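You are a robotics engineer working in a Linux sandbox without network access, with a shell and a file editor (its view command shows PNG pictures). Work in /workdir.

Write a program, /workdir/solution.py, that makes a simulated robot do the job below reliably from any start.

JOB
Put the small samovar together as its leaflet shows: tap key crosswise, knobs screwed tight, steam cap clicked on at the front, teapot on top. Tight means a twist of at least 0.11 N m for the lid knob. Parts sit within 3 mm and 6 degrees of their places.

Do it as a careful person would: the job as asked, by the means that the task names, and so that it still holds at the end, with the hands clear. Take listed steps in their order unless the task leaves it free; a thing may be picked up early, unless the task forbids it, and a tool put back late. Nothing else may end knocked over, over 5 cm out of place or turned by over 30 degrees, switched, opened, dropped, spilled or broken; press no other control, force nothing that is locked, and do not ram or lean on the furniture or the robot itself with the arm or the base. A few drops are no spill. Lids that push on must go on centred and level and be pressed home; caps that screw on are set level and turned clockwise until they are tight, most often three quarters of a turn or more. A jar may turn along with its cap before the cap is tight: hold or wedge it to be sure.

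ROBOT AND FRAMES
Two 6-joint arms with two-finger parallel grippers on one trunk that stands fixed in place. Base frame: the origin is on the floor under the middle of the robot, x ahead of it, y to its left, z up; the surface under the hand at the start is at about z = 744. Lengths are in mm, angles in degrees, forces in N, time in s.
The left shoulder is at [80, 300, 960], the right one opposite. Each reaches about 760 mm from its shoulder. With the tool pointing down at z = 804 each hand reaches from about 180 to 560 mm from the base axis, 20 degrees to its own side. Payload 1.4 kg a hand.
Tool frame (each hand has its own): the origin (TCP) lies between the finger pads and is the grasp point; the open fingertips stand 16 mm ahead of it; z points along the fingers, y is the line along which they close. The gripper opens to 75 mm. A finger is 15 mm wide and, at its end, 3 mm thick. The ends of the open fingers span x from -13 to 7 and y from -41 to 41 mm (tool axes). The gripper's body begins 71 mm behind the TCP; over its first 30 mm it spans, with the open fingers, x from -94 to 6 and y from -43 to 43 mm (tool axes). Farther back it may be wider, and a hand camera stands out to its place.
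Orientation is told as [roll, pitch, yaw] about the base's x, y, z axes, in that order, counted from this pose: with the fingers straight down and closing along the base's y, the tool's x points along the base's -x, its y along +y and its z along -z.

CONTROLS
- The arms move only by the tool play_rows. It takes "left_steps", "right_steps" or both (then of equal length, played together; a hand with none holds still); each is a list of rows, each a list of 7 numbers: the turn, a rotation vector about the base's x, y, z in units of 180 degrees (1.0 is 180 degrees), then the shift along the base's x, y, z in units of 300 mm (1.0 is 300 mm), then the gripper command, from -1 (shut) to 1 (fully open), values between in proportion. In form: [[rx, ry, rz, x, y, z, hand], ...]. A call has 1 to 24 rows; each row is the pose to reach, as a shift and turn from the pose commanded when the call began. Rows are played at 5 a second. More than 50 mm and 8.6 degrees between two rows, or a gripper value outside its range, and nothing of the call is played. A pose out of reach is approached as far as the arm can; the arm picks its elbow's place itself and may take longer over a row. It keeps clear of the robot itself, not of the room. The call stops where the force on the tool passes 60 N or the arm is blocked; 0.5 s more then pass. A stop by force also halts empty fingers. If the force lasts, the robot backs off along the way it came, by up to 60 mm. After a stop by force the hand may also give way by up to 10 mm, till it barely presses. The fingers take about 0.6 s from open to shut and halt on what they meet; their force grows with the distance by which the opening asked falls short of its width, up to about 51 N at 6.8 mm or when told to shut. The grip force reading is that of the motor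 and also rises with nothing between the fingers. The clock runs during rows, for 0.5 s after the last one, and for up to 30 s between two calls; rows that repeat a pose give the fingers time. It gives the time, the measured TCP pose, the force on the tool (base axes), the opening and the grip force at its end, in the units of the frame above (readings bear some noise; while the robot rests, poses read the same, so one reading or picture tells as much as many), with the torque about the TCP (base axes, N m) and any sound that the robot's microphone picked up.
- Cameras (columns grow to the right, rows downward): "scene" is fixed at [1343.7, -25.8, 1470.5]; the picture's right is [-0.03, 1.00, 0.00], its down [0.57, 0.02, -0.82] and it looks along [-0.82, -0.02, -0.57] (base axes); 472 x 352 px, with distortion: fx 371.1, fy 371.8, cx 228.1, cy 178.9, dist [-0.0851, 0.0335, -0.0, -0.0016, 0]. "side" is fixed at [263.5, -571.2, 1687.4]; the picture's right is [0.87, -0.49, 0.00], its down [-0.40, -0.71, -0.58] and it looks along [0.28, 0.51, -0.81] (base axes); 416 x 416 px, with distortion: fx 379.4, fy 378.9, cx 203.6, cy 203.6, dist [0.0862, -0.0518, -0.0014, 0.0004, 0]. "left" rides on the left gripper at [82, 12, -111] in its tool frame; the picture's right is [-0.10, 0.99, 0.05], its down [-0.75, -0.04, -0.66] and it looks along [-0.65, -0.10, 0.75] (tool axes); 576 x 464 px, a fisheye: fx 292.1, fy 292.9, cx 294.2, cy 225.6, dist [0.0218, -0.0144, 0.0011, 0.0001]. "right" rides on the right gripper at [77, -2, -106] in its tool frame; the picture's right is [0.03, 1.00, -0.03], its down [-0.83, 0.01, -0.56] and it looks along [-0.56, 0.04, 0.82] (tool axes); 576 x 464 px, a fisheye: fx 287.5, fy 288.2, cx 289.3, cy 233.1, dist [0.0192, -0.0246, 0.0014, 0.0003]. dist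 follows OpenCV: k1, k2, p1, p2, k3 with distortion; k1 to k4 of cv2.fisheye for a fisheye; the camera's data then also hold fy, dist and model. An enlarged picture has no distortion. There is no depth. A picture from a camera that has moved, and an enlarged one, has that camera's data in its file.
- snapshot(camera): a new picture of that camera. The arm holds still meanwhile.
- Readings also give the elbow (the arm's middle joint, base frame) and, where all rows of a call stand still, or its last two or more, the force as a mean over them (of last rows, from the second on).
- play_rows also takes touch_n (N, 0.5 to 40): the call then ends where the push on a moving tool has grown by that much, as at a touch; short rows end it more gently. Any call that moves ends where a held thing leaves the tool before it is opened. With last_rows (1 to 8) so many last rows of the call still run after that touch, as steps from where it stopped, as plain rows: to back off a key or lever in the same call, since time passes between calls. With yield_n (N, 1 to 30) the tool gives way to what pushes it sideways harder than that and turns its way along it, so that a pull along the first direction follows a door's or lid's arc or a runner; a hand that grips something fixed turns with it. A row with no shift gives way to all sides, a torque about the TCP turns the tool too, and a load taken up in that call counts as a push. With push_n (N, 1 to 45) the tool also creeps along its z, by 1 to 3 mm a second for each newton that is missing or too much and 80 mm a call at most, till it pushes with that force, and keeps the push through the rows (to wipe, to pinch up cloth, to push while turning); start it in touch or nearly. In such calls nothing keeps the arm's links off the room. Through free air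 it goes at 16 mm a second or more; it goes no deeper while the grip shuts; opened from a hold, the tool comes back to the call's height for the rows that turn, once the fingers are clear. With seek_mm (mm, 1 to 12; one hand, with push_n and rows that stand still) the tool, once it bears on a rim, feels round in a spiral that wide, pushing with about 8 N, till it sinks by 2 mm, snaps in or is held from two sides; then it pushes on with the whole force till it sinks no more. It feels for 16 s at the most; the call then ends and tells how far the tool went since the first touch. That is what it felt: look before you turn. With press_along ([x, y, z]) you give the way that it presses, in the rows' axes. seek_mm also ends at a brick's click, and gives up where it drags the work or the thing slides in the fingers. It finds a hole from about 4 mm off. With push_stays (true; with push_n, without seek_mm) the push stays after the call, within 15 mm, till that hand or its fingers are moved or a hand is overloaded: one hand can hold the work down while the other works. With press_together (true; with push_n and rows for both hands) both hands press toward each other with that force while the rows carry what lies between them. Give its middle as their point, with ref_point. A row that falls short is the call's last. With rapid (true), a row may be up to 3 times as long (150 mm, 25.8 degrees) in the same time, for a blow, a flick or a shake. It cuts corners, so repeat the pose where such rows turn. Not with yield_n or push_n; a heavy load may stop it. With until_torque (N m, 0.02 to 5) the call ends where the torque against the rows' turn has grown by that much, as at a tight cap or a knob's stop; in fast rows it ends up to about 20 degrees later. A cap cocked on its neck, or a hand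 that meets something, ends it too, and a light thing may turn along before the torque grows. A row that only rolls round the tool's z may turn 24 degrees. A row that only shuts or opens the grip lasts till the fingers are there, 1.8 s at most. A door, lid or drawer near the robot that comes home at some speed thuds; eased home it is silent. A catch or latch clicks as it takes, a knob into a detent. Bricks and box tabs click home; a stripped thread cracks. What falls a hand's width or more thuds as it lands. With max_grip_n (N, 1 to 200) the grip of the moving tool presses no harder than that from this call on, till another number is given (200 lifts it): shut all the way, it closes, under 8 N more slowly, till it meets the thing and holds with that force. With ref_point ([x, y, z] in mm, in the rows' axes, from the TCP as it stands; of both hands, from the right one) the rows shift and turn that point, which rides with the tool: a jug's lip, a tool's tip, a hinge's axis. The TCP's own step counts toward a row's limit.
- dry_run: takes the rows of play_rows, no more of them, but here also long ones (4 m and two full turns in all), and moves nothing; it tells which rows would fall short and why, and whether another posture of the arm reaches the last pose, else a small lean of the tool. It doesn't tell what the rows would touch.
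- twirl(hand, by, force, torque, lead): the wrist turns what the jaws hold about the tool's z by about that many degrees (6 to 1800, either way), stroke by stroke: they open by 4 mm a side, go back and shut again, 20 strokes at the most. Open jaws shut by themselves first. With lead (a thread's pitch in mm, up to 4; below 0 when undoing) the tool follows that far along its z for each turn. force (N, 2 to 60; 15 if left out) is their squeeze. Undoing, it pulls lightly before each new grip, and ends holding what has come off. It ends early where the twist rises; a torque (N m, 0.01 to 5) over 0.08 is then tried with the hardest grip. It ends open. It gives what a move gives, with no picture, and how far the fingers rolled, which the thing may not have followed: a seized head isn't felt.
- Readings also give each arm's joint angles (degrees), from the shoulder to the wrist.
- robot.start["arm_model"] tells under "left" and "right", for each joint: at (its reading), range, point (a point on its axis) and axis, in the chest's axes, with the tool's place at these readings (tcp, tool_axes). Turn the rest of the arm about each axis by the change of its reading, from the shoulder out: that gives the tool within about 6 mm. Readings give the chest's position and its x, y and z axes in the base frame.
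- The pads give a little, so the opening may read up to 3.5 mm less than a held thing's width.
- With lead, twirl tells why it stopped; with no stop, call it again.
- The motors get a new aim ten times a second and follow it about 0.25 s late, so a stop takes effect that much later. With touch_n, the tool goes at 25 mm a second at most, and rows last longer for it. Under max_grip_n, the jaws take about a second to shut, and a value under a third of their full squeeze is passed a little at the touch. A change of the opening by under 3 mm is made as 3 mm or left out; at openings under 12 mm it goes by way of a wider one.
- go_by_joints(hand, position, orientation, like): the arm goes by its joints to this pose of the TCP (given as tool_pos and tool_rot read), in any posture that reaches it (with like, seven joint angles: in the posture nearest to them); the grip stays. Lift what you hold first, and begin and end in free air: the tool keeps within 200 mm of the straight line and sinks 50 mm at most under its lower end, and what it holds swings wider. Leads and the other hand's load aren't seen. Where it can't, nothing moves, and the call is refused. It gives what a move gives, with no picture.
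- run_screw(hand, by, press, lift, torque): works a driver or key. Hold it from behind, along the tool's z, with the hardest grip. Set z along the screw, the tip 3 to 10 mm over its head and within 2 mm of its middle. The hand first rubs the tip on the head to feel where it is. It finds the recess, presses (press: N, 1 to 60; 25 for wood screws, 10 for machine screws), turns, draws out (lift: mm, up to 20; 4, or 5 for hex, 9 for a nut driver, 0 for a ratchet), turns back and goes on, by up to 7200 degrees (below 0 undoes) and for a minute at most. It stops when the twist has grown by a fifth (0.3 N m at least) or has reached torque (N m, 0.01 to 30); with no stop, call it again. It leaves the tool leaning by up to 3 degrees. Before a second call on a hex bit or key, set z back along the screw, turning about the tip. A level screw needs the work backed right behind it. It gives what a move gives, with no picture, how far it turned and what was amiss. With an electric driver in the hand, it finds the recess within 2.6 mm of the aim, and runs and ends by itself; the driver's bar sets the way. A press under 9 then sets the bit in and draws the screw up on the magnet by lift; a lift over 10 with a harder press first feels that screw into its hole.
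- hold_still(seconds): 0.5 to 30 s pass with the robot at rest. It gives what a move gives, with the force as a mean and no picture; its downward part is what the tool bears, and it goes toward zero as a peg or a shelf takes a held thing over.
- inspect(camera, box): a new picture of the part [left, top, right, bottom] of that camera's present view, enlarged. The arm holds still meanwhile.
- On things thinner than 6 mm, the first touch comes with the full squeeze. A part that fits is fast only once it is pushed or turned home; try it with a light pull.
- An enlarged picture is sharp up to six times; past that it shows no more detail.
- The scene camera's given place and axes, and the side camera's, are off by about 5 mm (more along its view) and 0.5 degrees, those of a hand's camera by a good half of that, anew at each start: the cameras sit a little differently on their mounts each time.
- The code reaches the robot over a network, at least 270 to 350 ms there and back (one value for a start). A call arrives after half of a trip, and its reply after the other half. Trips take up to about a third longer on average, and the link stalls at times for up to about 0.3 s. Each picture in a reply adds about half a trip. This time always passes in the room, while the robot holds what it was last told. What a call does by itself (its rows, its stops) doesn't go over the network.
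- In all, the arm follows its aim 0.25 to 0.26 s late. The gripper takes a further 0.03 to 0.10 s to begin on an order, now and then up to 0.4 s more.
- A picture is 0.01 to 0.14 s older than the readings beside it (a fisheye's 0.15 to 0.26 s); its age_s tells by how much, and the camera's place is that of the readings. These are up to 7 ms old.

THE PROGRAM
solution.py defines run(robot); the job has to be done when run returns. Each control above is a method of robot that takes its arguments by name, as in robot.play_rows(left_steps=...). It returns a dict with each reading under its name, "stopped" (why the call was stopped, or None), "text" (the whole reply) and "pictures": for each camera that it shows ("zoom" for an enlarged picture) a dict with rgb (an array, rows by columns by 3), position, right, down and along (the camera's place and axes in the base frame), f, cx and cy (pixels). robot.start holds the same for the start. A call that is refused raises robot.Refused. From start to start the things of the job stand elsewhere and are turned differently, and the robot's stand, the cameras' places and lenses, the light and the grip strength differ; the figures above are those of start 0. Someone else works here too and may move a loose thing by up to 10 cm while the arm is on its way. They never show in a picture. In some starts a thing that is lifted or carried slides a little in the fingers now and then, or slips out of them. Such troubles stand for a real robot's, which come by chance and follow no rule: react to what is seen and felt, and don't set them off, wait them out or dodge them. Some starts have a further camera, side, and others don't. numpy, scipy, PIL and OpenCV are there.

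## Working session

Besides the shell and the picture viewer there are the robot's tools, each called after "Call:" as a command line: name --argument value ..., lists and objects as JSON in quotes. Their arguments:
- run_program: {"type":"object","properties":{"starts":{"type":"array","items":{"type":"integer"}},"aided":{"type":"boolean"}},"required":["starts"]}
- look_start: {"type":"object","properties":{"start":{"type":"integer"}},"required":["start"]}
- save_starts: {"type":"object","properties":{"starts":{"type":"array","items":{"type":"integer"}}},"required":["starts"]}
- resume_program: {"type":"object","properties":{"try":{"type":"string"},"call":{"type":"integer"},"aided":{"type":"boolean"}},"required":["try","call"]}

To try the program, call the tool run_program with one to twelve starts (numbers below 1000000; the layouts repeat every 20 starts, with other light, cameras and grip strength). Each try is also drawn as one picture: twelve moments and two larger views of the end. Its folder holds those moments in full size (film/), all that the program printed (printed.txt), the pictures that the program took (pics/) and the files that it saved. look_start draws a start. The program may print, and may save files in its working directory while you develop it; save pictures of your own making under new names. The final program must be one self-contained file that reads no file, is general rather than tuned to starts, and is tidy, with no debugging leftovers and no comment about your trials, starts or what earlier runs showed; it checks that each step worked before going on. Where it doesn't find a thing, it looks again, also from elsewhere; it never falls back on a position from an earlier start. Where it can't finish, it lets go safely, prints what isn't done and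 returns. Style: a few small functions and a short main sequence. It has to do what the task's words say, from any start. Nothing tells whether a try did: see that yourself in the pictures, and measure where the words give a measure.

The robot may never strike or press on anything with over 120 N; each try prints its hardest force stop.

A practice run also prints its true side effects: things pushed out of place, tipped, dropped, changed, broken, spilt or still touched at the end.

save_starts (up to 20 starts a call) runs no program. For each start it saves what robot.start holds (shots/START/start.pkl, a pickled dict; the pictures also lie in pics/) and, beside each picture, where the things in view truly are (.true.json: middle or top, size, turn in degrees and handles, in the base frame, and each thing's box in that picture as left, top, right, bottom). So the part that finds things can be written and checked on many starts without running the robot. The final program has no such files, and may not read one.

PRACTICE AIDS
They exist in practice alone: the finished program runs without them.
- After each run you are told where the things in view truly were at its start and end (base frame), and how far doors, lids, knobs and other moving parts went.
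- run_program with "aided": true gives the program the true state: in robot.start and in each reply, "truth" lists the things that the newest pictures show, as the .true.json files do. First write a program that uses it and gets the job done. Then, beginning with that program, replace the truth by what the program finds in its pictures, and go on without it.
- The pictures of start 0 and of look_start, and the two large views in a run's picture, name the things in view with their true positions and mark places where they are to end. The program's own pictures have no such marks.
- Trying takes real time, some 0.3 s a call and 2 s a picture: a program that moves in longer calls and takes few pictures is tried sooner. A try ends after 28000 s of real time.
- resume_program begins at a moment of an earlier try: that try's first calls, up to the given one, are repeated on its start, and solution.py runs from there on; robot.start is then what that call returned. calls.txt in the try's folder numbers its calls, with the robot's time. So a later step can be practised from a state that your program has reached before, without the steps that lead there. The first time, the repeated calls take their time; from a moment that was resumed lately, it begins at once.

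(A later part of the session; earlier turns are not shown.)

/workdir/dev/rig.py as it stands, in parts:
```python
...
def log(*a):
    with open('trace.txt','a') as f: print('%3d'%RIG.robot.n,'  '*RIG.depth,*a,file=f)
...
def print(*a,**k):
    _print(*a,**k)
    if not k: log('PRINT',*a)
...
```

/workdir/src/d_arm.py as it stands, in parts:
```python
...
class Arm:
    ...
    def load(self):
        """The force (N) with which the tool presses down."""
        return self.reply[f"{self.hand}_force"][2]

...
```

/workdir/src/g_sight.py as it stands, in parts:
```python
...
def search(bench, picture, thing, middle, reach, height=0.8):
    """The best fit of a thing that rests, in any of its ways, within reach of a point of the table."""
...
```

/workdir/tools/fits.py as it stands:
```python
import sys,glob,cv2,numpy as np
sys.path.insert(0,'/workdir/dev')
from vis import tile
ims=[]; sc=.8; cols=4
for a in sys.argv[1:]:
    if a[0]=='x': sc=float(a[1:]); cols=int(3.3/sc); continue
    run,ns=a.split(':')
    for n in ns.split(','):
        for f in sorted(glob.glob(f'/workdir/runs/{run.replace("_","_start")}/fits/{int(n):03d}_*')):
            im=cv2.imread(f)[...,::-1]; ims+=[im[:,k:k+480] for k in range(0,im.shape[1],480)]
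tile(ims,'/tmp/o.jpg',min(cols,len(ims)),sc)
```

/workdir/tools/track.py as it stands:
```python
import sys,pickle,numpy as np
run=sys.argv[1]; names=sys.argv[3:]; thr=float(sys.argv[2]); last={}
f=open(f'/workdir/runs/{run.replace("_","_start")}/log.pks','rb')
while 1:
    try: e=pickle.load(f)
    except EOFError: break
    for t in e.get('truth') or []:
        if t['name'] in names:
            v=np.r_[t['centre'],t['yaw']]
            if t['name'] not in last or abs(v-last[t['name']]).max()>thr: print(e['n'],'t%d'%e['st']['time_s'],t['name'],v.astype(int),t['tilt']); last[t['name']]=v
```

Call:
run_program --starts '[61,62,63,64,66,70,71,74,76,77,78,79]' --aided true

```text
start 61: the program ran to its end; ended at 510 s after 202 calls; force stops 0; side effects: none; picture: runs/032_start61/film.png
truly, at the start (base frame, mm): small samovar middle [479.0, 29.0, 839.0], turned 84.0 degrees; tap key middle [389.0, 163.0, 756.0], turned 32.0 degrees; small samovar lid middle [517.0, 345.0, 764.0], turned 98.0 degrees; samovar crown middle [589.0, -146.0, 767.0], turned -173.0 degrees; spotted teapot middle [533.0, -260.0, 778.0], turned -140.0 degrees; spotted teapot lid middle [429.0, -231.0, 763.0], turned 178.0 degrees; lid knob middle [295.0, 301.0, 759.0], turned 114.0 degrees; lid knob middle [315.0, 277.0, 759.0], turned 37.0 degrees; steam cap middle [443.0, -164.0, 757.0], turned -134.0 degrees; teapot board middle [539.0, -211.0, 745.0], turned -80.0 degrees; samovar lid board middle [405.0, 286.0, 754.0], turned -69.0 degrees; orange t-shirt middle [674.0, -487.0, 771.0], its own corners (two of the hem, then the upper outer ends) [[698.0, -563.0, 740.0], [672.0, -495.0, 740.0], [758.0, -415.0, 740.0], [613.0, -559.0, 740.0]], the middle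 of its top edge [675.0, -401.0, 744.0], 21% lying open
truly, at the end (base frame, mm): small samovar middle [484.0, 25.0, 839.0], turned 88.0 degrees; tap key middle [553.0, 22.0, 834.0], turned -125.0 degrees; small samovar lid middle [517.0, 345.0, 764.0], turned 98.0 degrees; samovar crown middle [589.0, -146.0, 767.0], turned -173.0 degrees; spotted teapot middle [533.0, -260.0, 778.0], turned -140.0 degrees; spotted teapot lid middle [429.0, -231.0, 763.0], turned 178.0 degrees; lid knob middle [295.0, 300.0, 760.0], turned 116.0 degrees; lid knob middle [317.0, 276.0, 760.0], turned 34.0 degrees; steam cap middle [443.0, -164.0, 757.0], turned -134.0 degrees
tap key: the fingers have met something
tap key: it is not to be seen on its seat
tap key: it is not to be seen on its seat
tap key: it is not where it was
tap key: enough
Giving up enough
Not done: tap key, lid, lid knob 1, lid knob 2, steam cap, crown, teapot, teapot lid

start 62: the program ran to its end; ended at 1120 s after 399 calls; force stops 0; side effects: none; picture: runs/032_start62/film.png
truly, at the start (base frame, mm): small samovar middle [538.0, -183.0, 837.0], turned -94.0 degrees; tap key middle [432.0, 33.0, 776.0], turned -173.0 degrees; small samovar lid middle [601.0, 60.0, 762.0], turned 92.0 degrees; samovar crown middle [558.0, -480.0, 765.0], turned 6.0 degrees; spotted teapot middle [431.0, -441.0, 776.0], turned -127.0 degrees; spotted teapot lid middle [508.0, -549.0, 761.0], turned -64.0 degrees; lid knob middle [431.0, 145.0, 764.0], turned -124.0 degrees; lid knob middle [403.0, 108.0, 764.0], turned 156.0 degrees; steam cap middle [433.0, -336.0, 756.0], turned -106.0 degrees; teapot board middle [473.0, -452.0, 743.0], turned -129.0 degrees; samovar lid board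 middle [524.0, 75.0, 752.0], turned -99.0 degrees; orange t-shirt middle [470.0, -739.0, 769.0], its own corners (two of the hem, then the upper outer ends) [[464.0, -818.0, 739.0], [465.0, -746.0, 739.0], [574.0, -703.0, 739.0], [387.0, -783.0, 739.0]], the middle of its top edge [504.0, -659.0, 742.0], 21% lying open
truly, at the end (base frame, mm): small samovar middle [509.0, -162.0, 837.0], turned -115.0 degrees; tap key middle [445.0, -133.0, 832.0], turned 64.0 degrees; small samovar lid middle [539.0, -176.0, 899.0], turned -145.0 degrees; samovar crown middle [558.0, -480.0, 765.0], turned 6.0 degrees; spotted teapot middle [431.0, -441.0, 776.0], turned -127.0 degrees; spotted teapot lid middle [508.0, -549.0, 761.0], turned -64.0 degrees; lid knob middle [583.0, -146.0, 914.0], turned 115.0 degrees; lid knob middle [456.0, 68.0, 758.0], turned -132.0 degrees; steam cap middle [433.0, -336.0, 756.0], turned -106.0 degrees; orange t-shirt middle [470.0, -739.0, 769.0], its own corners (two of the hem, then the upper outer ends) [[464.0, -818.0, 739.0], [465.0, -746.0, 739.0], [574.0, -703.0, 739.0], [387.0, -783.0, 739.0]], the middle of its top edge [504.0, -659.0, 742.0], 21% lying open; teapot board middle [473.0, -452.0, 743.0], turned -129.0 degrees
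lid knob 1: the left arm has stopped short: out of reach
lid knob 1: it is not to be seen on its seat
lid knob 1: it is not to be seen on its seat
lid knob 1: it is not where it was
lid knob 1: enough
Giving up enough
Not done: lid knob 1, lid knob 2, steam cap, crown, teapot, teapot lid

start 63: the program ran to its end; ended at 1497 s after 554 calls; force stops 0; side effects: none; picture: runs/032_start63/film.png
truly, at the start (base frame, mm): small samovar middle [460.0, 107.0, 837.0], turned -90.0 degrees; tap key middle [342.0, 247.0, 775.0], turned 42.0 degrees; small samovar lid middle [443.0, 376.0, 762.0], turned 47.0 degrees; samovar crown middle [597.0, -61.0, 765.0], turned -136.0 degrees; spotted teapot middle [470.0, -164.0, 776.0], turned -134.0 degrees; spotted teapot lid middle [567.0, -158.0, 761.0], turned -170.0 degrees; lid knob middle [254.0, 389.0, 758.0], turned -162.0 degrees; lid knob middle [323.0, 341.0, 764.0], turned -162.0 degrees; steam cap middle [387.0, -127.0, 756.0], turned -36.0 degrees; teapot board middle [490.0, -147.0, 743.0], turned -79.0 degrees; orange t-shirt middle [613.0, -417.0, 769.0], its own corners (two of the hem, then the upper outer ends) [[632.0, -494.0, 739.0], [610.0, -424.0, 739.0], [701.0, -351.0, 739.0], [547.0, -485.0, 739.0]], the middle of its top edge [620.0, -330.0, 742.0], 21% lying open; samovar lid board middle [395.0, 349.0, 752.0], turned -81.0 degrees
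truly, at the end (base frame, mm): small samovar middle [470.0, 111.0, 837.0], turned -88.0 degrees; tap key middle [401.0, 109.0, 832.0], turned 92.0 degrees; small samovar lid middle [502.0, 112.0, 899.0], turned -89.0 degrees; samovar crown middle [503.0, 113.0, 934.0], turned -104.0 degrees; spotted teapot middle [503.0, 113.0, 975.0], turned -89.0 degrees; spotted teapot lid middle [503.0, 113.0, 1013.0], turned -152.0 degrees; lid knob middle [503.0, 59.0, 914.0], turned 157.0 degrees; lid knob middle [501.0, 165.0, 914.0], turned 148.0 degrees; steam cap middle [454.0, 111.0, 906.0], turned 15.0 degrees
The samovar is put together.

start 64: the program ran to its end; ended at 1352 s after 517 calls; force stops 0; side effects: none; picture: runs/032_start64/film.png
truly, at the start (base frame, mm): small samovar middle [412.0, -231.0, 832.0], turned -101.0 degrees; tap key middle [315.0, 17.0, 772.0], turned -110.0 degrees; small samovar lid middle [461.0, 8.0, 758.0], turned -74.0 degrees; samovar crown middle [395.0, -426.0, 761.0], turned -163.0 degrees; spotted teapot middle [237.0, -468.0, 772.0], turned -39.0 degrees; spotted teapot lid middle [337.0, -542.0, 757.0], turned -96.0 degrees; lid knob middle [341.0, 126.0, 753.0], turned -49.0 degrees; lid knob middle [308.0, 65.0, 753.0], turned 78.0 degrees; steam cap middle [193.0, -379.0, 751.0], turned -151.0 degrees; teapot board middle [272.0, -463.0, 739.0], turned -109.0 degrees; samovar lid board middle [412.0, 47.0, 748.0], turned -106.0 degrees; samovar leaflet middle [652.0, -494.0, 866.0], turned -112.0 degrees
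truly, at the end (base frame, mm): small samovar middle [412.0, -229.0, 832.0], turned -104.0 degrees; tap key middle [344.0, -213.0, 828.0], turned -103.0 degrees; small samovar lid middle [444.0, -238.0, 894.0], turned -104.0 degrees; samovar crown middle [395.0, -426.0, 761.0], turned -163.0 degrees; spotted teapot middle [237.0, -468.0, 772.0], turned -39.0 degrees; spotted teapot lid middle [337.0, -542.0, 757.0], turned -96.0 degrees; lid knob middle [431.0, -289.0, 910.0], turned -5.0 degrees; lid knob middle [457.0, -186.0, 910.0], turned 115.0 degrees; steam cap middle [193.0, -379.0, 751.0], turned -151.0 degrees; orange t-shirt middle [274.0, -757.0, 765.0], its own corners (two of the hem, then the upper outer ends) [[258.0, -835.0, 734.0], [269.0, -763.0, 734.0], [382.0, -735.0, 734.0], [186.0, -790.0, 734.0]], the middle of its top edge [318.0, -682.0, 738.0], 21% lying open; teapot board middle [272.0, -463.0, 739.0], turned -109.0 degrees
steam cap: the right arm has stopped short: out of reach
steam cap: the right arm has stopped short: out of reach
steam cap: the right arm has stopped short: out of reach
steam cap: the right arm has stopped short: out of reach
steam cap: enough
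Giving up enough
Not done: steam cap, crown, teapot, teapot lid

start 66: the program ran to its end; ended at 1540 s after 588 calls; force stops 0; side effects: none; picture: runs/032_start66/film.png
truly, at the start (base frame, mm): small samovar middle [374.0, -15.0, 839.0], turned -76.0 degrees; tap key middle [267.0, 134.0, 768.0], turned -122.0 degrees; small samovar lid middle [431.0, 219.0, 764.0], turned -124.0 degrees; samovar crown middle [484.0, -321.0, 767.0], turned 33.0 degrees; spotted teapot middle [383.0, -265.0, 778.0], turned 28.0 degrees; spotted teapot lid middle [260.0, -286.0, 763.0], turned 178.0 degrees; lid knob middle [279.0, 307.0, 766.0], turned -146.0 degrees; lid knob middle [289.0, 241.0, 760.0], turned -81.0 degrees; steam cap middle [310.0, -227.0, 758.0], turned 56.0 degrees; samovar lid board middle [355.0, 246.0, 754.0], turned -94.0 degrees; teapot board middle [392.0, -264.0, 745.0], turned -89.0 degrees
truly, at the end (base frame, mm): small samovar middle [375.0, -13.0, 839.0], turned -79.0 degrees; tap key middle [307.0, -27.0, 834.0], turned -79.0 degrees; small samovar lid middle [407.0, -6.0, 900.0], turned -80.0 degrees; samovar crown middle [406.0, -8.0, 935.0], turned 76.0 degrees; spotted teapot middle [406.0, -9.0, 977.0], turned -78.0 degrees; spotted teapot lid middle [405.0, -9.0, 1015.0], turned -156.0 degrees; lid knob middle [416.0, -59.0, 916.0], turned -166.0 degrees; lid knob middle [397.0, 46.0, 916.0], turned 153.0 degrees; steam cap middle [360.0, -15.0, 908.0], turned 49.0 degrees; orange t-shirt middle [465.0, -557.0, 771.0], its own corners (two of the hem, then the upper outer ends) [[474.0, -636.0, 741.0], [461.0, -564.0, 740.0], [560.0, -502.0, 740.0], [391.0, -616.0, 740.0]], the middle of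 its top edge [482.0, -472.0, 744.0], 21% lying open
lid knob 2: the left arm has stopped short: out of reach
The samovar is put together.

start 70: the program ran to its end; ended at 2174 s after 794 calls; force stops 0; side effects: none; picture: runs/032_start70/film.png
truly, at the start (base frame, mm): small samovar middle [492.0, 29.0, 837.0], turned -108.0 degrees; tap key middle [383.0, 254.0, 776.0], turned 68.0 degrees; small samovar lid middle [579.0, 259.0, 763.0], turned 62.0 degrees; samovar crown middle [498.0, -242.0, 766.0], turned 140.0 degrees; spotted teapot middle [408.0, -214.0, 777.0], turned 96.0 degrees; spotted teapot lid middle [361.0, -340.0, 762.0], turned 100.0 degrees; lid knob middle [362.0, 374.0, 758.0], turned 32.0 degrees; lid knob middle [366.0, 298.0, 758.0], turned 8.0 degrees; steam cap middle [314.0, -214.0, 756.0], turned -171.0 degrees; orange t-shirt middle [506.0, -504.0, 770.0], its own corners (two of the hem, then the upper outer ends) [[509.0, -584.0, 739.0], [502.0, -511.0, 739.0], [606.0, -458.0, 739.0], [428.0, -557.0, 739.0]], the middle of its top edge [531.0, -421.0, 743.0], 21% lying open; samovar lid board middle [478.0, 287.0, 753.0], turned -90.0 degrees; teapot board middle [429.0, -254.0, 744.0], turned -80.0 degrees
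truly, at the end (base frame, mm): small samovar middle [505.0, 32.0, 837.0], turned -116.0 degrees; tap key middle [443.0, 62.0, 833.0], turned 62.0 degrees; small samovar lid middle [534.0, 18.0, 899.0], turned -117.0 degrees; samovar crown middle [536.0, 19.0, 934.0], turned 138.0 degrees; spotted teapot middle [537.0, 21.0, 976.0], turned -114.0 degrees; spotted teapot lid middle [538.0, 21.0, 1014.0], turned 100.0 degrees; lid knob middle [510.0, -29.0, 915.0], turned -168.0 degrees; lid knob middle [558.0, 66.0, 915.0], turned 73.0 degrees; steam cap middle [491.0, 40.0, 907.0], turned -141.0 degrees; orange t-shirt middle [506.0, -504.0, 770.0], its own corners (two of the hem, then the upper outer ends) [[509.0, -584.0, 739.0], [502.0, -511.0, 739.0], [606.0, -458.0, 739.0], [428.0, -557.0, 739.0]], the middle of its top edge [531.0, -421.0, 743.0], 21% lying open
lid knob 1: no clear way for the arm
The samovar is put together.

start 71: the program ran to its end; ended at 1805 s after 710 calls; force stops 0; side effects: none; picture: runs/032_start71/film.png
truly, at the start (base frame, mm): small samovar middle [499.0, -144.0, 843.0], turned -106.0 degrees; tap key middle [377.0, 41.0, 781.0], turned 44.0 degrees; small samovar lid middle [544.0, 117.0, 768.0], turned -157.0 degrees; samovar crown middle [494.0, -345.0, 771.0], turned -59.0 degrees; spotted teapot middle [410.0, -407.0, 782.0], turned -92.0 degrees; spotted teapot lid middle [539.0, -448.0, 767.0], turned 148.0 degrees; lid knob middle [370.0, 199.0, 770.0], turned 131.0 degrees; lid knob middle [386.0, 136.0, 770.0], turned 93.0 degrees; steam cap middle [355.0, -326.0, 762.0], turned 34.0 degrees; samovar lid board middle [462.0, 102.0, 758.0], turned -103.0 degrees; teapot board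 middle [435.0, -395.0, 749.0], turned -86.0 degrees
truly, at the end (base frame, mm): small samovar middle [497.0, -133.0, 843.0], turned -131.0 degrees; tap key middle [444.0, -88.0, 838.0], turned 49.0 degrees; small samovar lid middle [520.0, -155.0, 904.0], turned -131.0 degrees; samovar crown middle [520.0, -156.0, 939.0], turned -37.0 degrees; spotted teapot middle [356.0, -342.0, 791.0], turned -141.0 degrees; spotted teapot lid middle [539.0, -448.0, 767.0], turned 148.0 degrees; lid knob middle [486.0, -195.0, 920.0], turned 80.0 degrees; lid knob middle [555.0, -115.0, 920.0], turned 53.0 degrees; steam cap middle [484.0, -124.0, 912.0], turned 35.0 degrees; orange t-shirt middle [516.0, -670.0, 775.0], its own corners (two of the hem, then the upper outer ends) [[520.0, -749.0, 745.0], [512.0, -677.0, 745.0], [616.0, -622.0, 744.0], [439.0, -724.0, 744.0]], the middle of its top edge [540.0, -587.0, 748.0], 21% lying open; teapot board middle [435.0, -395.0, 749.0], turned -86.0 degrees
teapot: it has slipped out of the fingers
teapot: it is nowhere to be seen
teapot: it is nowhere to be seen
teapot: it is nowhere to be seen
teapot: enough
Giving up enough
Not done: teapot, teapot lid

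start 74: the program ran to its end; ended at 1285 s after 503 calls; force stops 0; side effects: none; picture: runs/032_start74/film.png
truly, at the start (base frame, mm): small samovar middle [388.0, -85.0, 835.0], turned -98.0 degrees; tap key middle [297.0, 127.0, 774.0], turned 140.0 degrees; small samovar lid middle [453.0, 208.0, 761.0], turned -144.0 degrees; samovar crown middle [494.0, -296.0, 764.0], turned 6.0 degrees; spotted teapot middle [377.0, -339.0, 775.0], turned 174.0 degrees; spotted teapot lid middle [490.0, -439.0, 760.0], turned -6.0 degrees; lid knob middle [287.0, 247.0, 762.0], turned -36.0 degrees; lid knob middle [295.0, 173.0, 762.0], turned -72.0 degrees; steam cap middle [279.0, -309.0, 754.0], turned 153.0 degrees; samovar lid board middle [376.0, 189.0, 751.0], turned -85.0 degrees; teapot board middle [373.0, -370.0, 742.0], turned -85.0 degrees
truly, at the end (base frame, mm): small samovar middle [390.0, -84.0, 835.0], turned -100.0 degrees; tap key middle [321.0, -73.0, 830.0], turned 80.0 degrees; small samovar lid middle [423.0, -90.0, 897.0], turned -99.0 degrees; samovar crown middle [494.0, -296.0, 764.0], turned 6.0 degrees; spotted teapot middle [377.0, -339.0, 775.0], turned 174.0 degrees; spotted teapot lid middle [490.0, -439.0, 760.0], turned -6.0 degrees; lid knob middle [414.0, -142.0, 912.0], turned -80.0 degrees; lid knob middle [432.0, -38.0, 912.0], turned -93.0 degrees; steam cap middle [279.0, -309.0, 754.0], turned 153.0 degrees; orange t-shirt middle [439.0, -641.0, 767.0], its own corners (two of the hem, then the upper outer ends) [[443.0, -720.0, 737.0], [435.0, -647.0, 737.0], [539.0, -593.0, 737.0], [362.0, -694.0, 737.0]], the middle of its top edge [463.0, -557.0, 741.0], 21% lying open; teapot board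 middle [373.0, -370.0, 742.0], turned -85.0 degrees
steam cap: the right arm has stopped short: out of reach
steam cap: the right arm has stopped short: out of reach
steam cap: the right arm has stopped short: out of reach
steam cap: the right arm has stopped short: out of reach
steam cap: enough
Giving up enough
Not done: steam cap, crown, teapot, teapot lid

start 76: the program ran to its end; ended at 1952 s after 717 calls; force stops 0; side effects: none; picture: runs/032_start76/film.png
truly, at the start (base frame, mm): small samovar middle [432.0, -53.0, 847.0], turned -128.0 degrees; tap key middle [467.0, 172.0, 785.0], turned -166.0 degrees; small samovar lid middle [594.0, 187.0, 772.0], turned 47.0 degrees; samovar crown middle [507.0, -262.0, 775.0], turned -54.0 degrees; spotted teapot middle [367.0, -323.0, 786.0], turned 53.0 degrees; spotted teapot lid middle [288.0, -355.0, 771.0], turned 72.0 degrees; lid knob middle [468.0, 291.0, 774.0], turned 176.0 degrees; lid knob middle [450.0, 227.0, 774.0], turned 172.0 degrees; steam cap middle [326.0, -252.0, 766.0], turned -21.0 degrees; teapot board middle [408.0, -313.0, 753.0], turned -100.0 degrees; samovar lid board middle [534.0, 209.0, 762.0], turned -106.0 degrees; samovar leaflet middle [698.0, -352.0, 880.0], turned -109.0 degrees; orange t-shirt middle [387.0, -591.0, 779.0], its own corners (two of the hem, then the upper outer ends) [[371.0, -669.0, 749.0], [381.0, -597.0, 749.0], [494.0, -568.0, 748.0], [299.0, -625.0, 748.0]], the middle of its top edge [430.0, -516.0, 752.0], 21% lying open
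truly, at the end (base frame, mm): small samovar middle [433.0, -53.0, 847.0], turned -128.0 degrees; tap key middle [378.0, -10.0, 842.0], turned -128.0 degrees; small samovar lid middle [459.0, -72.0, 908.0], turned -128.0 degrees; samovar crown middle [458.0, -71.0, 943.0], turned -21.0 degrees; spotted teapot middle [458.0, -69.0, 985.0], turned -126.0 degrees; spotted teapot lid middle [458.0, -68.0, 1023.0], turned 66.0 degrees; lid knob middle [427.0, -114.0, 924.0], turned 131.0 degrees; lid knob middle [491.0, -30.0, 924.0], turned 143.0 degrees; steam cap middle [421.0, -43.0, 916.0], turned -29.0 degrees; orange t-shirt middle [387.0, -591.0, 779.0], its own corners (two of the hem, then the upper outer ends) [[371.0, -669.0, 749.0], [381.0, -597.0, 749.0], [494.0, -568.0, 748.0], [299.0, -625.0, 748.0]], the middle of its top edge [430.0, -516.0, 752.0], 21% lying open
teapot lid: no clear way for the arm
The samovar is put together.

start 77: the program ran to its end; ended at 1768 s after 646 calls; force stops 0; side effects: none; picture: runs/032_start77/film.png
truly, at the start (base frame, mm): small samovar middle [418.0, -42.0, 846.0], turned -63.0 degrees; tap key middle [301.0, 107.0, 784.0], turned 135.0 degrees; small samovar lid middle [431.0, 268.0, 771.0], turned 40.0 degrees; samovar crown middle [495.0, -245.0, 774.0], turned -82.0 degrees; spotted teapot middle [362.0, -300.0, 785.0], turned 48.0 degrees; spotted teapot lid middle [279.0, -314.0, 770.0], turned 65.0 degrees; lid knob middle [259.0, 257.0, 773.0], turned 78.0 degrees; lid knob middle [282.0, 183.0, 773.0], turned 63.0 degrees; steam cap middle [310.0, -226.0, 765.0], turned -171.0 degrees; teapot board middle [395.0, -269.0, 752.0], turned -83.0 degrees; samovar lid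 board middle [362.0, 222.0, 761.0], turned -68.0 degrees; orange t-shirt middle [495.0, -543.0, 778.0], its own corners (two of the hem, then the upper outer ends) [[512.0, -621.0, 748.0], [493.0, -551.0, 748.0], [586.0, -480.0, 747.0], [427.0, -609.0, 747.0]], the middle of its top edge [505.0, -457.0, 751.0], 21% lying open; samovar leaflet middle [731.0, -183.0, 879.0], turned -77.0 degrees
truly, at the end (base frame, mm): small samovar middle [417.0, -43.0, 846.0], turned -67.0 degrees; tap key middle [353.0, -70.0, 841.0], turned 111.0 degrees; small samovar lid middle [446.0, -31.0, 907.0], turned -65.0 degrees; samovar crown middle [448.0, -31.0, 942.0], turned -59.0 degrees; spotted teapot middle [449.0, -31.0, 984.0], turned -64.0 degrees; spotted teapot lid middle [449.0, -31.0, 1022.0], turned 97.0 degrees; lid knob middle [469.0, -79.0, 923.0], turned 55.0 degrees; lid knob middle [424.0, 17.0, 923.0], turned 41.0 degrees; steam cap middle [403.0, -51.0, 915.0], turned -167.0 degrees; orange t-shirt middle [495.0, -543.0, 778.0], its own corners (two of the hem, then the upper outer ends) [[512.0, -621.0, 748.0], [493.0, -551.0, 748.0], [586.0, -480.0, 747.0], [427.0, -609.0, 747.0]], the middle of its top edge [505.0, -457.0, 751.0], 21% lying open
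lid knob 1: it is not to be seen on its stud
The samovar is put together.

start 78: the program ran to its end; ended at 1743 s after 646 calls; force stops 0; side effects: none; picture: runs/032_start78/film.png
truly, at the start (base frame, mm): small samovar middle [393.0, -68.0, 846.0], turned -113.0 degrees; tap key middle [275.0, 116.0, 785.0], turned -54.0 degrees; small samovar lid middle [454.0, 223.0, 771.0], turned -164.0 degrees; samovar crown middle [418.0, -240.0, 774.0], turned 73.0 degrees; spotted teapot middle [327.0, -355.0, 785.0], turned 147.0 degrees; spotted teapot lid middle [447.0, -334.0, 770.0], turned -23.0 degrees; lid knob middle [253.0, 252.0, 773.0], turned 174.0 degrees; lid knob middle [273.0, 183.0, 773.0], turned 134.0 degrees; steam cap middle [268.0, -228.0, 765.0], turned 54.0 degrees; teapot board middle [358.0, -314.0, 752.0], turned -88.0 degrees; samovar lid board middle [353.0, 181.0, 761.0], turned -83.0 degrees; samovar leaflet middle [685.0, -302.0, 879.0], turned -81.0 degrees; orange t-shirt middle [411.0, -601.0, 778.0], its own corners (two of the hem, then the upper outer ends) [[414.0, -680.0, 748.0], [407.0, -607.0, 748.0], [511.0, -554.0, 747.0], [333.0, -653.0, 747.0]], the middle of its top edge [436.0, -518.0, 751.0], 21% lying open
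truly, at the end (base frame, mm): small samovar middle [391.0, -68.0, 846.0], turned -109.0 degrees; tap key middle [325.0, -45.0, 841.0], turned -113.0 degrees; small samovar lid middle [420.0, -79.0, 907.0], turned -108.0 degrees; samovar crown middle [423.0, -79.0, 942.0], turned 30.0 degrees; spotted teapot middle [423.0, -79.0, 984.0], turned -111.0 degrees; spotted teapot lid middle [423.0, -80.0, 1022.0], turned 12.0 degrees; lid knob middle [404.0, -130.0, 923.0], turned 139.0 degrees; lid knob middle [437.0, -29.0, 923.0], turned 100.0 degrees; steam cap middle [375.0, -64.0, 915.0], turned 125.0 degrees; orange t-shirt middle [411.0, -601.0, 778.0], its own corners (two of the hem, then the upper outer ends) [[414.0, -680.0, 748.0], [407.0, -607.0, 748.0], [511.0, -554.0, 747.0], [333.0, -653.0, 747.0]], the middle of its top edge [436.0, -518.0, 751.0], 21% lying open
The samovar is put together.

start 79: the program ran to its end; ended at 1873 s after 687 calls; force stops 0; side effects: none; picture: runs/032_start79/film.png
truly, at the start (base frame, mm): small samovar middle [531.0, -157.0, 844.0], turned -77.0 degrees; tap key middle [373.0, 69.0, 782.0], turned 83.0 degrees; small samovar lid middle [603.0, 79.0, 769.0], turned 56.0 degrees; samovar crown middle [585.0, -377.0, 772.0], turned 77.0 degrees; spotted teapot middle [463.0, -389.0, 783.0], turned 139.0 degrees; spotted teapot lid middle [573.0, -453.0, 768.0], turned -179.0 degrees; lid knob middle [426.0, 223.0, 765.0], turned 72.0 degrees; lid knob middle [434.0, 147.0, 771.0], turned -50.0 degrees; steam cap middle [402.0, -281.0, 763.0], turned -100.0 degrees; samovar lid board middle [513.0, 119.0, 759.0], turned -107.0 degrees; teapot board middle [477.0, -386.0, 750.0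], turned -104.0 degrees; orange t-shirt middle [507.0, -679.0, 776.0], its own corners (two of the hem, then the upper outer ends) [[504.0, -758.0, 746.0], [503.0, -686.0, 746.0], [610.0, -640.0, 745.0], [425.0, -725.0, 745.0]], the middle of its top edge [538.0, -598.0, 749.0], 21% lying open
truly, at the end (base frame, mm): small samovar middle [536.0, -154.0, 844.0], turned -79.0 degrees; tap key middle [468.0, -167.0, 839.0], turned 105.0 degrees; small samovar lid middle [567.0, -148.0, 905.0], turned -80.0 degrees; samovar crown middle [567.0, -147.0, 940.0], turned 104.0 degrees; spotted teapot middle [566.0, -147.0, 982.0], turned -78.0 degrees; spotted teapot lid middle [565.0, -147.0, 1020.0], turned -141.0 degrees; lid knob middle [576.0, -200.0, 921.0], turned -105.0 degrees; lid knob middle [557.0, -95.0, 921.0], turned -81.0 degrees; steam cap middle [519.0, -156.0, 913.0], turned -140.0 degrees; orange t-shirt middle [507.0, -679.0, 776.0], its own corners (two of the hem, then the upper outer ends) [[504.0, -758.0, 746.0], [503.0, -686.0, 746.0], [610.0, -640.0, 745.0], [425.0, -725.0, 745.0]], the middle of its top edge [538.0, -598.0, 749.0], 21% lying open
The samovar is put together.
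```

```bash
cd /workdir && for s in 64 74 66 62; do echo == $s; grep -m1 -B7 -A1 "TROUBLE" runs/032_start$s/trace.txt | cut -c1-200; done; python - <<'EOF'
import pickle
for s in (64,74,66,62):
    f=open(f'/workdir/runs/032_start{s}/log.pks','rb'); k=0
    while 1:
        try: e=pickle.load(f)
        except EOFError: break
        t=e.get('text') or e.get('st',{}).get('text','')
        if 'out of reach' in t and k<1:
            k+=1; h=[a for a in e['args'] if 'steps' in a][0][:-6]
            print(s,e['n'],[l for l in t.split('\n') if 'reach' in l],e['st'][h+'_joint angles'],e['st'][h+'_tool_pos'])
EOF
```

```text
== 64
463    play r 24 [-12.1 -5.1 49.7 0.2 1.1 0.2]  g63 -> open 63.2 F [-0.7 0.9 -0.1] Mz 0.02
464      see r samovar 0.44/293 off [17.9 -11.4 2.7] slack [0.2 1.8 -0.6 -0.5] err[13.5 -9.8 7.8] yaw0 tilt0/0
465      see r lid 0.58/366 off [18.0 -11.4 2.7] slack [0.2 1.8 -0.6 -0.5] err[13.0 -9.1 2.5] yaw0 tilt0/0
465    MISFIT lid [0.9 -0.8 0.4 0.1] true 444 -238 894 y-104 t0 / 412 -229 832 y-104 t0 / 412 -229 832 y-104 t0
465  === checkpoint lid knob 2 done
465  time 1264.3 real 2001 cpu 50
465      plan steam cap right lean 10.0 w 18.7 cost 2.6 
466      TROUBLE the right arm has stopped short: out of reach None
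466    PRINT steam cap: the right arm has stopped short: out of reach
== 74
427      play r 12 [-137.0 -212.5 -152.4 2.8 3.6 -75.1]  g63 -> open 63.2 F [2.5 -0.6 0.7] Mz 0.09
428      play r 1 [0.0 0.0 0.0 0.0 0.0 0.0]  g33 -> open 32.2 F [0.1 0.1 -0.3] Mz 0.02
429      see r steam cap 0.71/372 off [23.7 -4.2 -6.7] slack [0.4 3.6 2.9 2.2] err[5.6 -10.6 -5.1] yaw0 tilt0/0
430      play r 3 [-3.8 -5.7 -42.7 -0.5 -0.1 -0.1]  g33 -> open 32.2 F [1.7 1.6 0.6] Mz -0.09
431      settle r x1 left [0.2 -0.9 -0.3 -0.3 -0.1 -0.2] sag [0.9 0.8 0.9] 
432      see r steam cap 0.66/600 off [24.3 -4.6 -7.0] slack [0.4 3.6 2.7 2.2] err[5.6 -10.6 -5.1] yaw0 tilt0/0
433      play r 15 [-0.5 -0.1 -1.7 -0.2 0.1 -0.0]  g33 -> open 32.2 F [0.2 0.3 -0.8] Mz -0.01
434      TROUBLE the right arm has stopped short: out of reach None
434    PRINT steam cap: the right arm has stopped short: out of reach
== 66
240    MISFIT lid knob 1 [0.3 0.4 -0.1 0.0] true 404 43 916 y144 t0 / 405 -10 900 y-89 t0 / 374 -16 839 y-77 t0
240  === checkpoint lid knob 1 done
240  time 662.5 real 1126 cpu 34
240      plan lid knob 2 left lean 30.0 w 22.6 cost 0.4 
241      play l 9 [-111.2 253.2 -146.5 -5.5 9.7 38.8]  g37 -> open 37.0 F [-2.7 -1.6 -0.8] Mz -0.03
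242      see l lid knob 2 0.49/567 off [17.3 -2.4 -0.4] slack [0.0 0.2 1.8 -3.7] err[16.9 -7.4 -1.3] yaw0 tilt0/0
243      play l 3 [2.8 9.6 -45.2 -0.1 0.5 0.0]  g37 -> open 37.0 F [-2.1 0.1 1.9] Mz 0.01
244      TROUBLE the left arm has stopped short: out of reach None
244    PRINT lid knob 2: the left arm has stopped short: out of reach
== 62
287      settle l x3 left [-0.0 -0.2 1.2 0.0 -0.2 -0.0] sag [0.2 0.0 1.8] 
288      play l 1 [0.0 0.0 0.0 0.0 0.0 0.0] {'max_grip_n': 200.0} g0 -> open 21.6 F [-1.5 -0.3 0.5] Mz 0.04
290      push [-2.8 -1.4 -3.7 -0.4] F [-0.2 -1.1 6.3] Mz 0.04 569 -136 914 y-158 t0 | 568 -189 899 y-91 t0 | 536 -187 837 y-94 t0
292      push [-6.0 -2.2 -12.2 -0.8] F [1.6 -0.6 15.5] Mz -0.01 569 -137 914 y-166 t0 | 567 -190 899 y-92 t0 | 536 -187 837 y-94 t0
293      push [-4.6 -2.4 -10.4 -0.5] F [-0.4 -0.2 16.1] Mz 0.11 570 -137 914 y-174 t0 | 567 -190 899 y-93 t0 | 536 -187 837 y-94 t0
294      push [-2.9 -2.5 -9.6 -0.0] F [-0.6 0.2 16.0] Mz 0.05 571 -136 914 y178 t0 | 567 -189 899 y-94 t0 | 536 -187 837 y-94 t0
295      push [0.1 -2.8 -9.2 0.7] F [-1.3 1.0 15.7] Mz 0.12 574 -137 914 y171 t0 | 566 -189 899 y-98 t0 | 535 -187 837 y-94 t0
296      TROUBLE the left arm has stopped short: out of reach None
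296    PRINT lid knob 1: the left arm has stopped short: out of reach
64 466 ["right hand out of reach, approached as far as the arm can: row 16 (row 16: the arm would meet the robot's body; short by 8.0 mm and 3.0 degrees)"] [-27.6, -18.7, 0.0, 152.0, 37.8, 98.2, 48.7] [209.5, -367.7, 840.7]
74 434 ["right hand out of reach, approached as far as the arm can: row 4 (row 4: the arm would meet the robot's body; short by 7.0 mm and 1.0 degrees)"] [-3.3, 2.3, 0.0, 154.8, 6.3, 96.1, 33.5] [275.4, -305.6, 779.2]
66 244 ["left hand out of reach, approached as far as the arm can: row 2 (row 2: the arm would meet the robot's body; short by 12.0 mm and 1.0 degrees)"] [13.1, -5.6, 0.0, 155.2, 14.7, 117.7, 55.3] [274.8, 296.5, 805.9]
62 296 ['left hand out of reach, approached as far as the arm can: row 4 (row 4: the arm is stretched; short by 8.0 mm and 3.0 degrees)'] [28.6, 81.0, 0.0, 13.0, 29.4, 32.0, -29.5] [577.0, -129.1, 913.0]
```

```bash
cd /workdir && grep -m1 -A40 "TROUBLE" runs/032_start62/trace.txt | grep -v "find \|board" | cut -c1-180; grep plan runs/032_start62/trace.txt; python tools/track.py 032_62 2.5 'small samovar' 'small samovar lid' | awk '$1>180'; python tools/fits.py 032_62:311,312,313,314
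```

```text
296      TROUBLE the left arm has stopped short: out of reach None
296    PRINT lid knob 1: the left arm has stopped short: out of reach
297      play l 2 [0.2 0.0 1.8 -0.1 0.1 0.0]  g0 -> open 21.6 F [-0.7 -2.5 13.9] Mz 0.16
298      play l 1 [0.0 0.0 0.0 0.0 0.0 0.0]  g37 -> open 36.7 F [-1.9 -0.6 14.0] Mz 0.09
299      TROUBLE the left arm has stopped short: stopped in row 7 (left hand): the arm was blocked; the commanded pose is now the measured one stopped in row 7 (left hand): the arm
300      TROUBLE the left arm has stopped short: out of reach None
301      play l 22 [-340.0 713.8 149.2 20.9 58.8 141.4]  g37 -> open 36.7 F [-3.0 -5.4 -5.6] Mz -0.01 stops so far: 1
302      play l 1 [-7.7 16.5 3.5 -0.9 0.6 3.6]  g37 -> open 36.7 F [-3.1 -7.0 -6.9] Mz 0.01 stops so far: 1
302    withdrawn left
302    withdrawn right
306      samovar err[3.8 -0.0 3.1] yaw-0 tilt0/0 level 734.8
312    === checkpoint survey
312      plan_strokes lid knob 1 left lean 80.0 cost 10.3 60
313      play l 22 [311.4 -744.3 -87.9 18.4 -58.7 -86.9]  g37 -> open 36.7 F [-5.5 5.5 0.1] Mz 0.05 stops so far: 1
314        see l lid 0.55/318 off [0.5 7.6 -8.2] slack [-0.1 -0.7 0.6 -1.1] err[3.1 1.0 -2.5] yaw0 tilt0/0
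315        see l lid knob 1 0.68/539 off [0.6 7.4 -7.8] slack [-0.1 -0.6 0.6 -1.2] err[3.1 0.8 -2.0] yaw0 tilt0/0
315      MISFIT lid knob 1 [0.2 0.3 0.1 0.0] true 579 -140 914 y166 t0 / 568 -192 899 y-102 t0 / 536 -188 837 y-95 t0
315      plan_strokes lid knob 1 left lean 70.0 cost 9.0 60
316      play l 4 [8.0 -9.1 4.8 4.1 8.4 12.9]  g37 -> open 36.7 F [-8.3 10.3 -2.0] Mz -0.08 stops so far: 1
317        see l lid 0.55/322 off [1.1 6.3 -8.0] slack [-0.1 -0.6 0.6 -1.2] err[3.1 1.0 -2.5] yaw0 tilt0/0
318        see l lid knob 1 0.62/525 off [1.2 6.3 -7.9] slack [-0.1 -0.5 0.6 -1.2] err[3.3 0.7 -2.0] yaw0 tilt0/0
318      MISFIT lid knob 1 [0.5 0.2 -0.1 0.0] true 579 -140 914 y166 t0 / 568 -192 899 y-102 t0 / 536 -188 837 y-95 t0
319      play l 3 [15.7 -3.9 -38.5 -0.0 0.0 0.1]  g37 -> open 36.7 F [-3.6 3.8 0.1] Mz 0.03 stops so far: 1
320      play l 15 [2.2 -0.7 -3.3 -0.0 0.0 0.0]  g37 -> open 36.7 F [-1.4 1.5 -0.5] Mz -0.01 stops so far: 1
320      settle l x1 left [-0.6 -0.1 0.0 0.3 -0.3 -0.1] sag [0.2 0.0 1.8] 
321      see l lid knob 1 0.58/533 off [0.3 5.7 -8.0] slack [-0.1 -0.6 0.7 -1.2] err[3.3 0.7 -2.0] yaw0 tilt0/0
322      play l 15 [1.9 0.5 -1.5 0.3 -0.0 0.0]  g37 -> open 36.7 F [1.5 -0.8 0.9] Mz -0.03 stops so far: 1
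323      play l 19 [11.0 -3.3 -16.4 -0.0 0.0 0.0]  g37 -> open 36.7 F [1.7 -0.7 -0.9] Mz -0.01 stops so far: 1
323      settle l x1 left [-0.6 0.0 -0.4 0.4 -0.4 -0.1] sag [0.2 0.0 1.8] 
324      play l 1 [0.0 0.0 0.0 0.0 0.0 0.0] {'max_grip_n': 200.0} g0 -> open 22.0 F [2.9 -3.8 0.6] Mz -0.01 stops so far: 1
325      play l 10 [-7.6 7.3 -44.3 4.1 5.3 -1.1]  g0 -> open 22.0 F [-3.3 3.1 6.1] Mz -0.08 stops so far: 1
326      play l 24 [-47.8 33.9 -103.4 12.5 14.4 -2.3]  g0 -> open 21.6 F [-5.9 5.8 14.7] Mz -0.09 stops so far: 1
327      play l 24 [-32.5 25.1 -35.7 3.1 9.7 -6.4]  g0 -> open 21.6 F [-0.2 0.4 16.1] Mz 0.04 stops so far: 1
327      push [-5.0 -1.4 -12.8 -0.5] F [-0.2 0.4 16.1] Mz 0.04 580 -140 914 y159 t0 | 565 -191 899 y-107 t0 | 534 -187 837 y-96 t0
 17      plan tap key right lean 25.0 w 33.0 cost 0.4 
 57      plan lid left lean 45.0 w 49.0 cost 18.2 stopover
 85      plan lid right lean 55.0 w 49.0 cost 6.8 
138      plan lid knob 1 right lean 40.0 w 22.6 cost 0.3 
173      plan_strokes lid knob 1 left lean 75.0 cost 6.6 90
312      plan_strokes lid knob 1 left lean 80.0 cost 10.3 60
315      plan_strokes lid knob 1 left lean 70.0 cost 9.0 60
356    plan_turn lid knob 1 right lean 55.0 cost 0.8 
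375      plan lid knob 1 left lean 70.0 w 22.6 cost 8.4 
378      plan lid knob 1 left lean 60.0 w 22.6 cost 10.7 
187 t516 small samovar lid [ 569 -187  899  -96] 0
211 t590 small samovar lid [ 569 -190  899  -96] 0
222 t625 small samovar [ 536 -187  837  -94] 0
225 t639 small samovar lid [ 568 -190  899  -93] 0
247 t712 small samovar lid [ 568 -191  899  -96] 0
248 t718 small samovar lid [ 568 -189  899  -93] 0
255 t737 small samovar lid [ 569 -192  899  -93] 0
264 t768 small samovar lid [ 568 -189  899  -92] 0
271 t788 small samovar lid [ 569 -192  899  -94] 0
272 t793 small samovar lid [ 568 -189  899  -93] 0
289 t844 small samovar lid [ 569 -192  899  -95] 0
290 t850 small samovar lid [ 568 -189  899  -91] 0
294 t869 small samovar lid [ 567 -189  899  -94] 0
295 t874 small samovar lid [ 566 -189  899  -98] 0
298 t878 small samovar lid [ 567 -190  899 -101] 0
326 t938 small samovar lid [ 569 -193  899 -102] 0
327 t944 small samovar lid [ 565 -191  899 -107] 0
328 t948 small samovar [ 529 -184  837  -98] 0
328 t948 small samovar lid [ 560 -189  899 -111] 0
329 t952 small samovar [ 527 -182  837 -101] 0
330 t956 small samovar [ 523 -179  837 -104] 0
330 t956 small samovar lid [ 554 -187  899 -119] 0
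331 t960 small samovar [ 517 -174  837 -108] 0
331 t960 small samovar lid [ 547 -183  899 -127] 0
332 t964 small samovar [ 513 -168  837 -111] 0
332 t964 small samovar lid [ 542 -179  899 -135] 0
333 t969 small samovar [ 510 -164  837 -114] 0
333 t969 small samovar lid [ 538 -176  899 -142] 0
334 t973 small samovar lid [ 537 -174  899 -145] 0
```

```bash
cd /workdir && cat > tools/tight.py <<'EOF'
import sys,glob,re
for d in sorted(sum((glob.glob('/workdir/runs/%s*/trace.txt'%r.replace('_','_start')) for r in sys.argv[1:]),[])):
    out=''; last=None
    for l in open(d):
        if 'plan_strokes' in l: head=' '.join(l.split()[4:]); last=None
        m=re.search(r'push \[.*?\] F \[(.*?)\] Mz (\S+) .*? y(-?\d+) t\d+ \| .*? y(-?\d+) t\d+ \| .*? y(-?\d+) t',l)
        if m:
            F=[float(x) for x in m[1].split()]; y=[int(m[k]) for k in(3,4,5)]
            if F[2]>11 and last: dd=[(b-a+180)%360-180 for a,b in zip(y,last)]; out+=' %d(%d,%d,%d)'%(round(100*float(m[2])),dd[0]-dd[1],dd[1]-dd[2],dd[2])
            last=y
        if 'max_grip_n' in l and out and out[-1]!='|': out+=' |'
        if ('TIGHT' in l or 'PRINT' in l) and out: print(d.split('start')[1].split('/')[0],head,':',out[-190:],l.split()[1],l.split()[-1]); out=''
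EOF
python tools/tight.py 032
```

```text
62 1 left lean 75.0 cost 6.6 90 :  -1(7,1,0) 11(7,1,0) 5(7,1,0) 12(3,4,0) PRINT reach
62 1 left lean 70.0 cost 9.0 60 :  4(3,2,2) 4(2,-2,3) 9(0,4,3) 9(0,4,4) 9(0,5,3) 17(0,4,3) 23(0,2,1) TIGHT 1142
63 1 left lean 35.0 cost 4.1 120 :  1(8,0,0) 7(8,0,0) 7(7,0,0) 17(1,4,0) 19(0,0,0) 25(0,0,1) TIGHT 1090
63 2 right lean 65.0 cost 4.9 120 :  1(8,0,0) 6(8,0,0) -2(8,0,0) 5(8,0,0) | 4(7,0,0) 11(6,0,1) 18(8,0,0) 21(3,1,0) TIGHT 1110
64 1 right lean 20.0 cost 4.5 90 :  8(8,0,0) 7(8,0,0) 10(7,0,0) 51(0,4,2) TIGHT 1082
64 2 right lean 30.0 cost 3.7 120 :  1(8,0,0) -1(8,0,0) -3(8,0,0) 7(8,0,0) | 8(7,0,0) 46(0,3,2) TIGHT 1098
66 1 left lean 40.0 cost 3.8 120 :  3(8,0,0) -2(7,1,0) -4(7,0,0) 3(7,1,0) | 21(1,5,1) 25(1,3,0) TIGHT 1094
66 2 right lean 25.0 cost 4.5 90 :  -1(8,0,0) 4(8,0,0) 8(8,0,0) 7(6,1,0) | 7(7,1,0) 22(1,4,1) 31(-1,3,1) TIGHT 1102
70 1 left lean 40.0 cost 5.8 90 :  -5(9,-1,0) 7(7,0,0) -4(7,0,0) -3(6,1,0) | 18(6,0,0) 22(-1,2,1) TIGHT 1094
70 2 right lean 60.0 cost 4.4 120 :  -10(10,-2,0) 4(8,0,0) -7(8,0,0) 6(9,0,0) | 0(2,2,0) 2(3,3,0) 6(5,2,0) 8(4,1,1) 7(0,5,1) 16(1,3,2) 15(0,3,0) 25(-1,1,3) TIGHT 1138
71 1 left lean 65.0 cost 6.0 90 :  1(8,0,0) -8(8,0,0) -3(7,0,0) 19(2,5,0) 13(0,2,1) 4(0,1,2) | 10(0,2,5) 32(0,1,6) TIGHT 1106
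71 2 right lean 40.0 cost 3.8 120 :  2(8,0,0) -3(8,0,0) 9(8,0,0) 10(9,0,0) | 15(1,1,5) 13(0,0,3) 23(0,1,2) TIGHT 1098
74 1 left lean 40.0 cost 4.5 90 :  4(8,0,0) 9(7,0,0) 8(8,0,0) 11(2,3,0) | 17(0,0,0) 20(0,1,0) TIGHT 1094
74 2 right lean 30.0 cost 3.6 120 :  5(9,-1,0) 1(7,0,0) 3(7,0,0) 6(7,1,0) | 2(7,0,0) 6(1,1,0) 14(0,2,0) 20(0,1,0) 23(1,2,0) TIGHT 1114
76 1 left lean 45.0 cost 6.6 60 :  3(8,0,0) 7(7,0,0) 27(4,3,0) TIGHT 1074
76 2 right lean 35.0 cost 3.8 120 :  -5(8,0,0) 0(8,0,0) 10(8,0,0) 14(2,5,0) 14(1,3,0) 39(-1,4,0) TIGHT 1090
77 1 left lean 45.0 cost 4.0 120 :  -9(8,0,0) -6(8,0,0) 22(2,5,0) -1(0,3,0) 8(0,7,0) PRINT stud
77 2 right lean 35.0 cost 4.4 120 :  -2(8,0,0) 8(8,0,0) -1(9,0,0) 0(8,0,0) | 13(3,3,0) 12(0,3,0) 36(0,2,1) TIGHT 1098
78 1 left lean 50.0 cost 4.8 90 :  8(9,-1,0) 4(8,0,0) 0(7,0,0) 17(5,2,0) 9(0,3,0) 19(0,2,0) | 15(0,1,0) 23(0,1,0) TIGHT 1102
78 2 right lean 35.0 cost 3.7 120 :  1(7,0,0) -5(8,0,0) 5(8,0,0) 2(7,0,0) | 4(7,0,0) 10(4,2,0) 16(0,1,0) 10(0,1,0) 23(0,1,0) TIGHT 1114
79 1 right lean 40.0 cost 5.3 90 :  0(9,0,0) 1(6,1,0) -7(9,0,0) 22(1,5,0) 36(0,4,0) TIGHT 1086
79 2 right lean 35.0 cost 4.8 90 :  -8(8,0,0) 0(7,0,0) -1(8,1,0) -1(7,0,0) | 12(1,5,0) 21(1,2,0) 20(-1,4,0) TIGHT 1098
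```

```bash
cd /workdir && grep -ho "heard:[^|]*" runs/03*/trace.txt runs/029*/trace.txt | cut -c1-60 | sort | uniq -c; cat > tools/wound.py <<'EOF'
import sys,glob,re,numpy as np
for d in sorted(sum((glob.glob('/workdir/runs/%s*/trace.txt'%r.replace('_','_start')) for r in sys.argv[1:]),[])):
    first=None; seq=[]
    for l in open(d):
        m=re.search(r'push \[.*?\] F \[(.*?)\] Mz (\S+) .*? y(-?\d+) t\d+ \| .*? y(-?\d+) t\d+ \| .*? y(-?\d+) t',l)
        if m: rel=int(m[4])-int(m[5]); seq.append((rel,float(m[2])))
        if re.search('knob . seated',l): first=rel; seq=[]
        if 'TIGHT' in l: print(d.split('start')[1].split('/')[0],' '.join('%d:%d'%((first-r+180)%360-180,100*t) for r,t in seq[-8:]))
EOF
python tools/wound.py 032
```

```text
     13 heard: snap
      1 heard: thud
62 11:4 13:4 11:4 15:9 19:9 24:9 28:17 30:23
63 1:0 0:2 0:1 0:7 0:7 4:17 4:19 4:25
63 18:1 18:6 18:-2 18:5 18:4 18:11 18:18 19:21
64 0:4 -1:4 -1:4 -1:2 -1:8 -1:7 -1:10 3:51
64 -1:-5 1:4 1:1 1:-1 1:-3 1:7 1:8 4:46
66 0:5 0:-2 0:3 1:-2 1:-4 2:3 7:21 10:25
66 0:3 0:-1 0:4 0:8 1:7 2:7 6:22 9:31
70 -1:0 0:-2 -1:-5 -1:7 -1:-4 0:-3 0:18 2:22
70 9:0 12:2 14:6 15:8 20:7 23:16 26:15 27:25
71 -6:1 -6:-8 -6:-3 -1:19 1:13 2:4 4:10 5:32
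71 5:-1 5:2 5:-3 5:9 5:10 6:15 6:13 7:23
74 -3:7 -1:0 -1:4 -1:9 -1:8 2:11 2:17 3:20
74 2:1 2:3 3:6 3:2 4:6 6:14 7:20 9:23
76 -2:1 -1:3 -2:-4 -1:-4 0:6 0:3 0:7 3:27
76 1:1 1:-2 1:-5 1:0 1:10 6:14 9:14 13:39
77 -3:-3 -4:-1 -4:-9 -4:-6 1:22 4:-1 11:8 13:28
77 2:-3 2:-2 2:8 2:-1 2:0 5:13 8:12 10:36
78 -1:8 -1:4 -1:0 1:17 4:9 6:19 7:15 8:23
78 5:-5 5:5 5:2 5:4 7:10 8:16 9:10 10:23
79 -2:0 -1:-1 -1:3 -1:0 0:1 0:-7 5:22 9:36
79 1:-4 1:-8 1:0 2:-1 2:-1 7:12 9:21 13:20
```

```bash
cd /workdir && sed -i 's/rel=int(m\[4\])-int(m\[5\])/rel=int(m[3])-int(m[4])/; s/seq\[-8:\]/seq[-7:]/' tools/wound.py && python tools/wound.py 032
```

```text
62 -3:4 -1:4 -1:9 -1:9 -1:9 -1:17 -1:23
63 -24:2 -16:1 -8:7 -1:7 0:17 0:19 0:25
63 -38:6 -30:-2 -22:5 -15:4 -9:11 -1:18 2:21
64 -175:4 -84:4 -24:2 -16:8 -8:7 -1:10 -1:51
64 -38:4 -30:1 -22:-1 -14:-3 -6:7 1:8 1:46
66 -30:-2 -22:3 -15:-2 -8:-4 -1:3 0:21 1:25
66 -29:-1 -21:4 -13:8 -7:7 0:7 1:22 0:31
70 -35:-2 -26:-5 -19:7 -12:-4 -6:-3 0:18 -1:22
70 -8:2 -3:6 1:8 1:7 2:16 2:15 1:25
71 -10:-8 -3:-3 -1:19 -1:13 -1:4 -1:10 -1:32
71 -27:2 -19:-3 -11:9 -2:10 -1:15 -1:13 -1:23
74 -26:0 -18:4 -11:9 -3:8 -1:11 -1:17 -1:20
74 -16:3 -9:6 -2:2 -1:6 -1:14 -1:20 0:23
76 -169:3 -107:-4 -46:-4 -17:6 -9:3 -2:7 2:27
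76 -25:-2 -17:-5 -9:0 -1:10 1:14 2:14 1:39
77 -19:-1 -11:-9 -3:-6 -1:22 -1:-1 -1:8 -1:28
77 -28:-2 -20:8 -11:-1 -3:0 0:13 0:12 0:36
78 -13:4 -6:0 -1:17 -1:9 -1:19 -1:15 -1:23
78 -16:5 -9:2 -2:4 2:10 2:16 2:10 2:23
79 -84:-1 -24:3 -15:0 -9:1 0:-7 1:22 1:36
79 -22:-8 -15:0 -7:-1 0:-1 1:12 2:21 1:20
```

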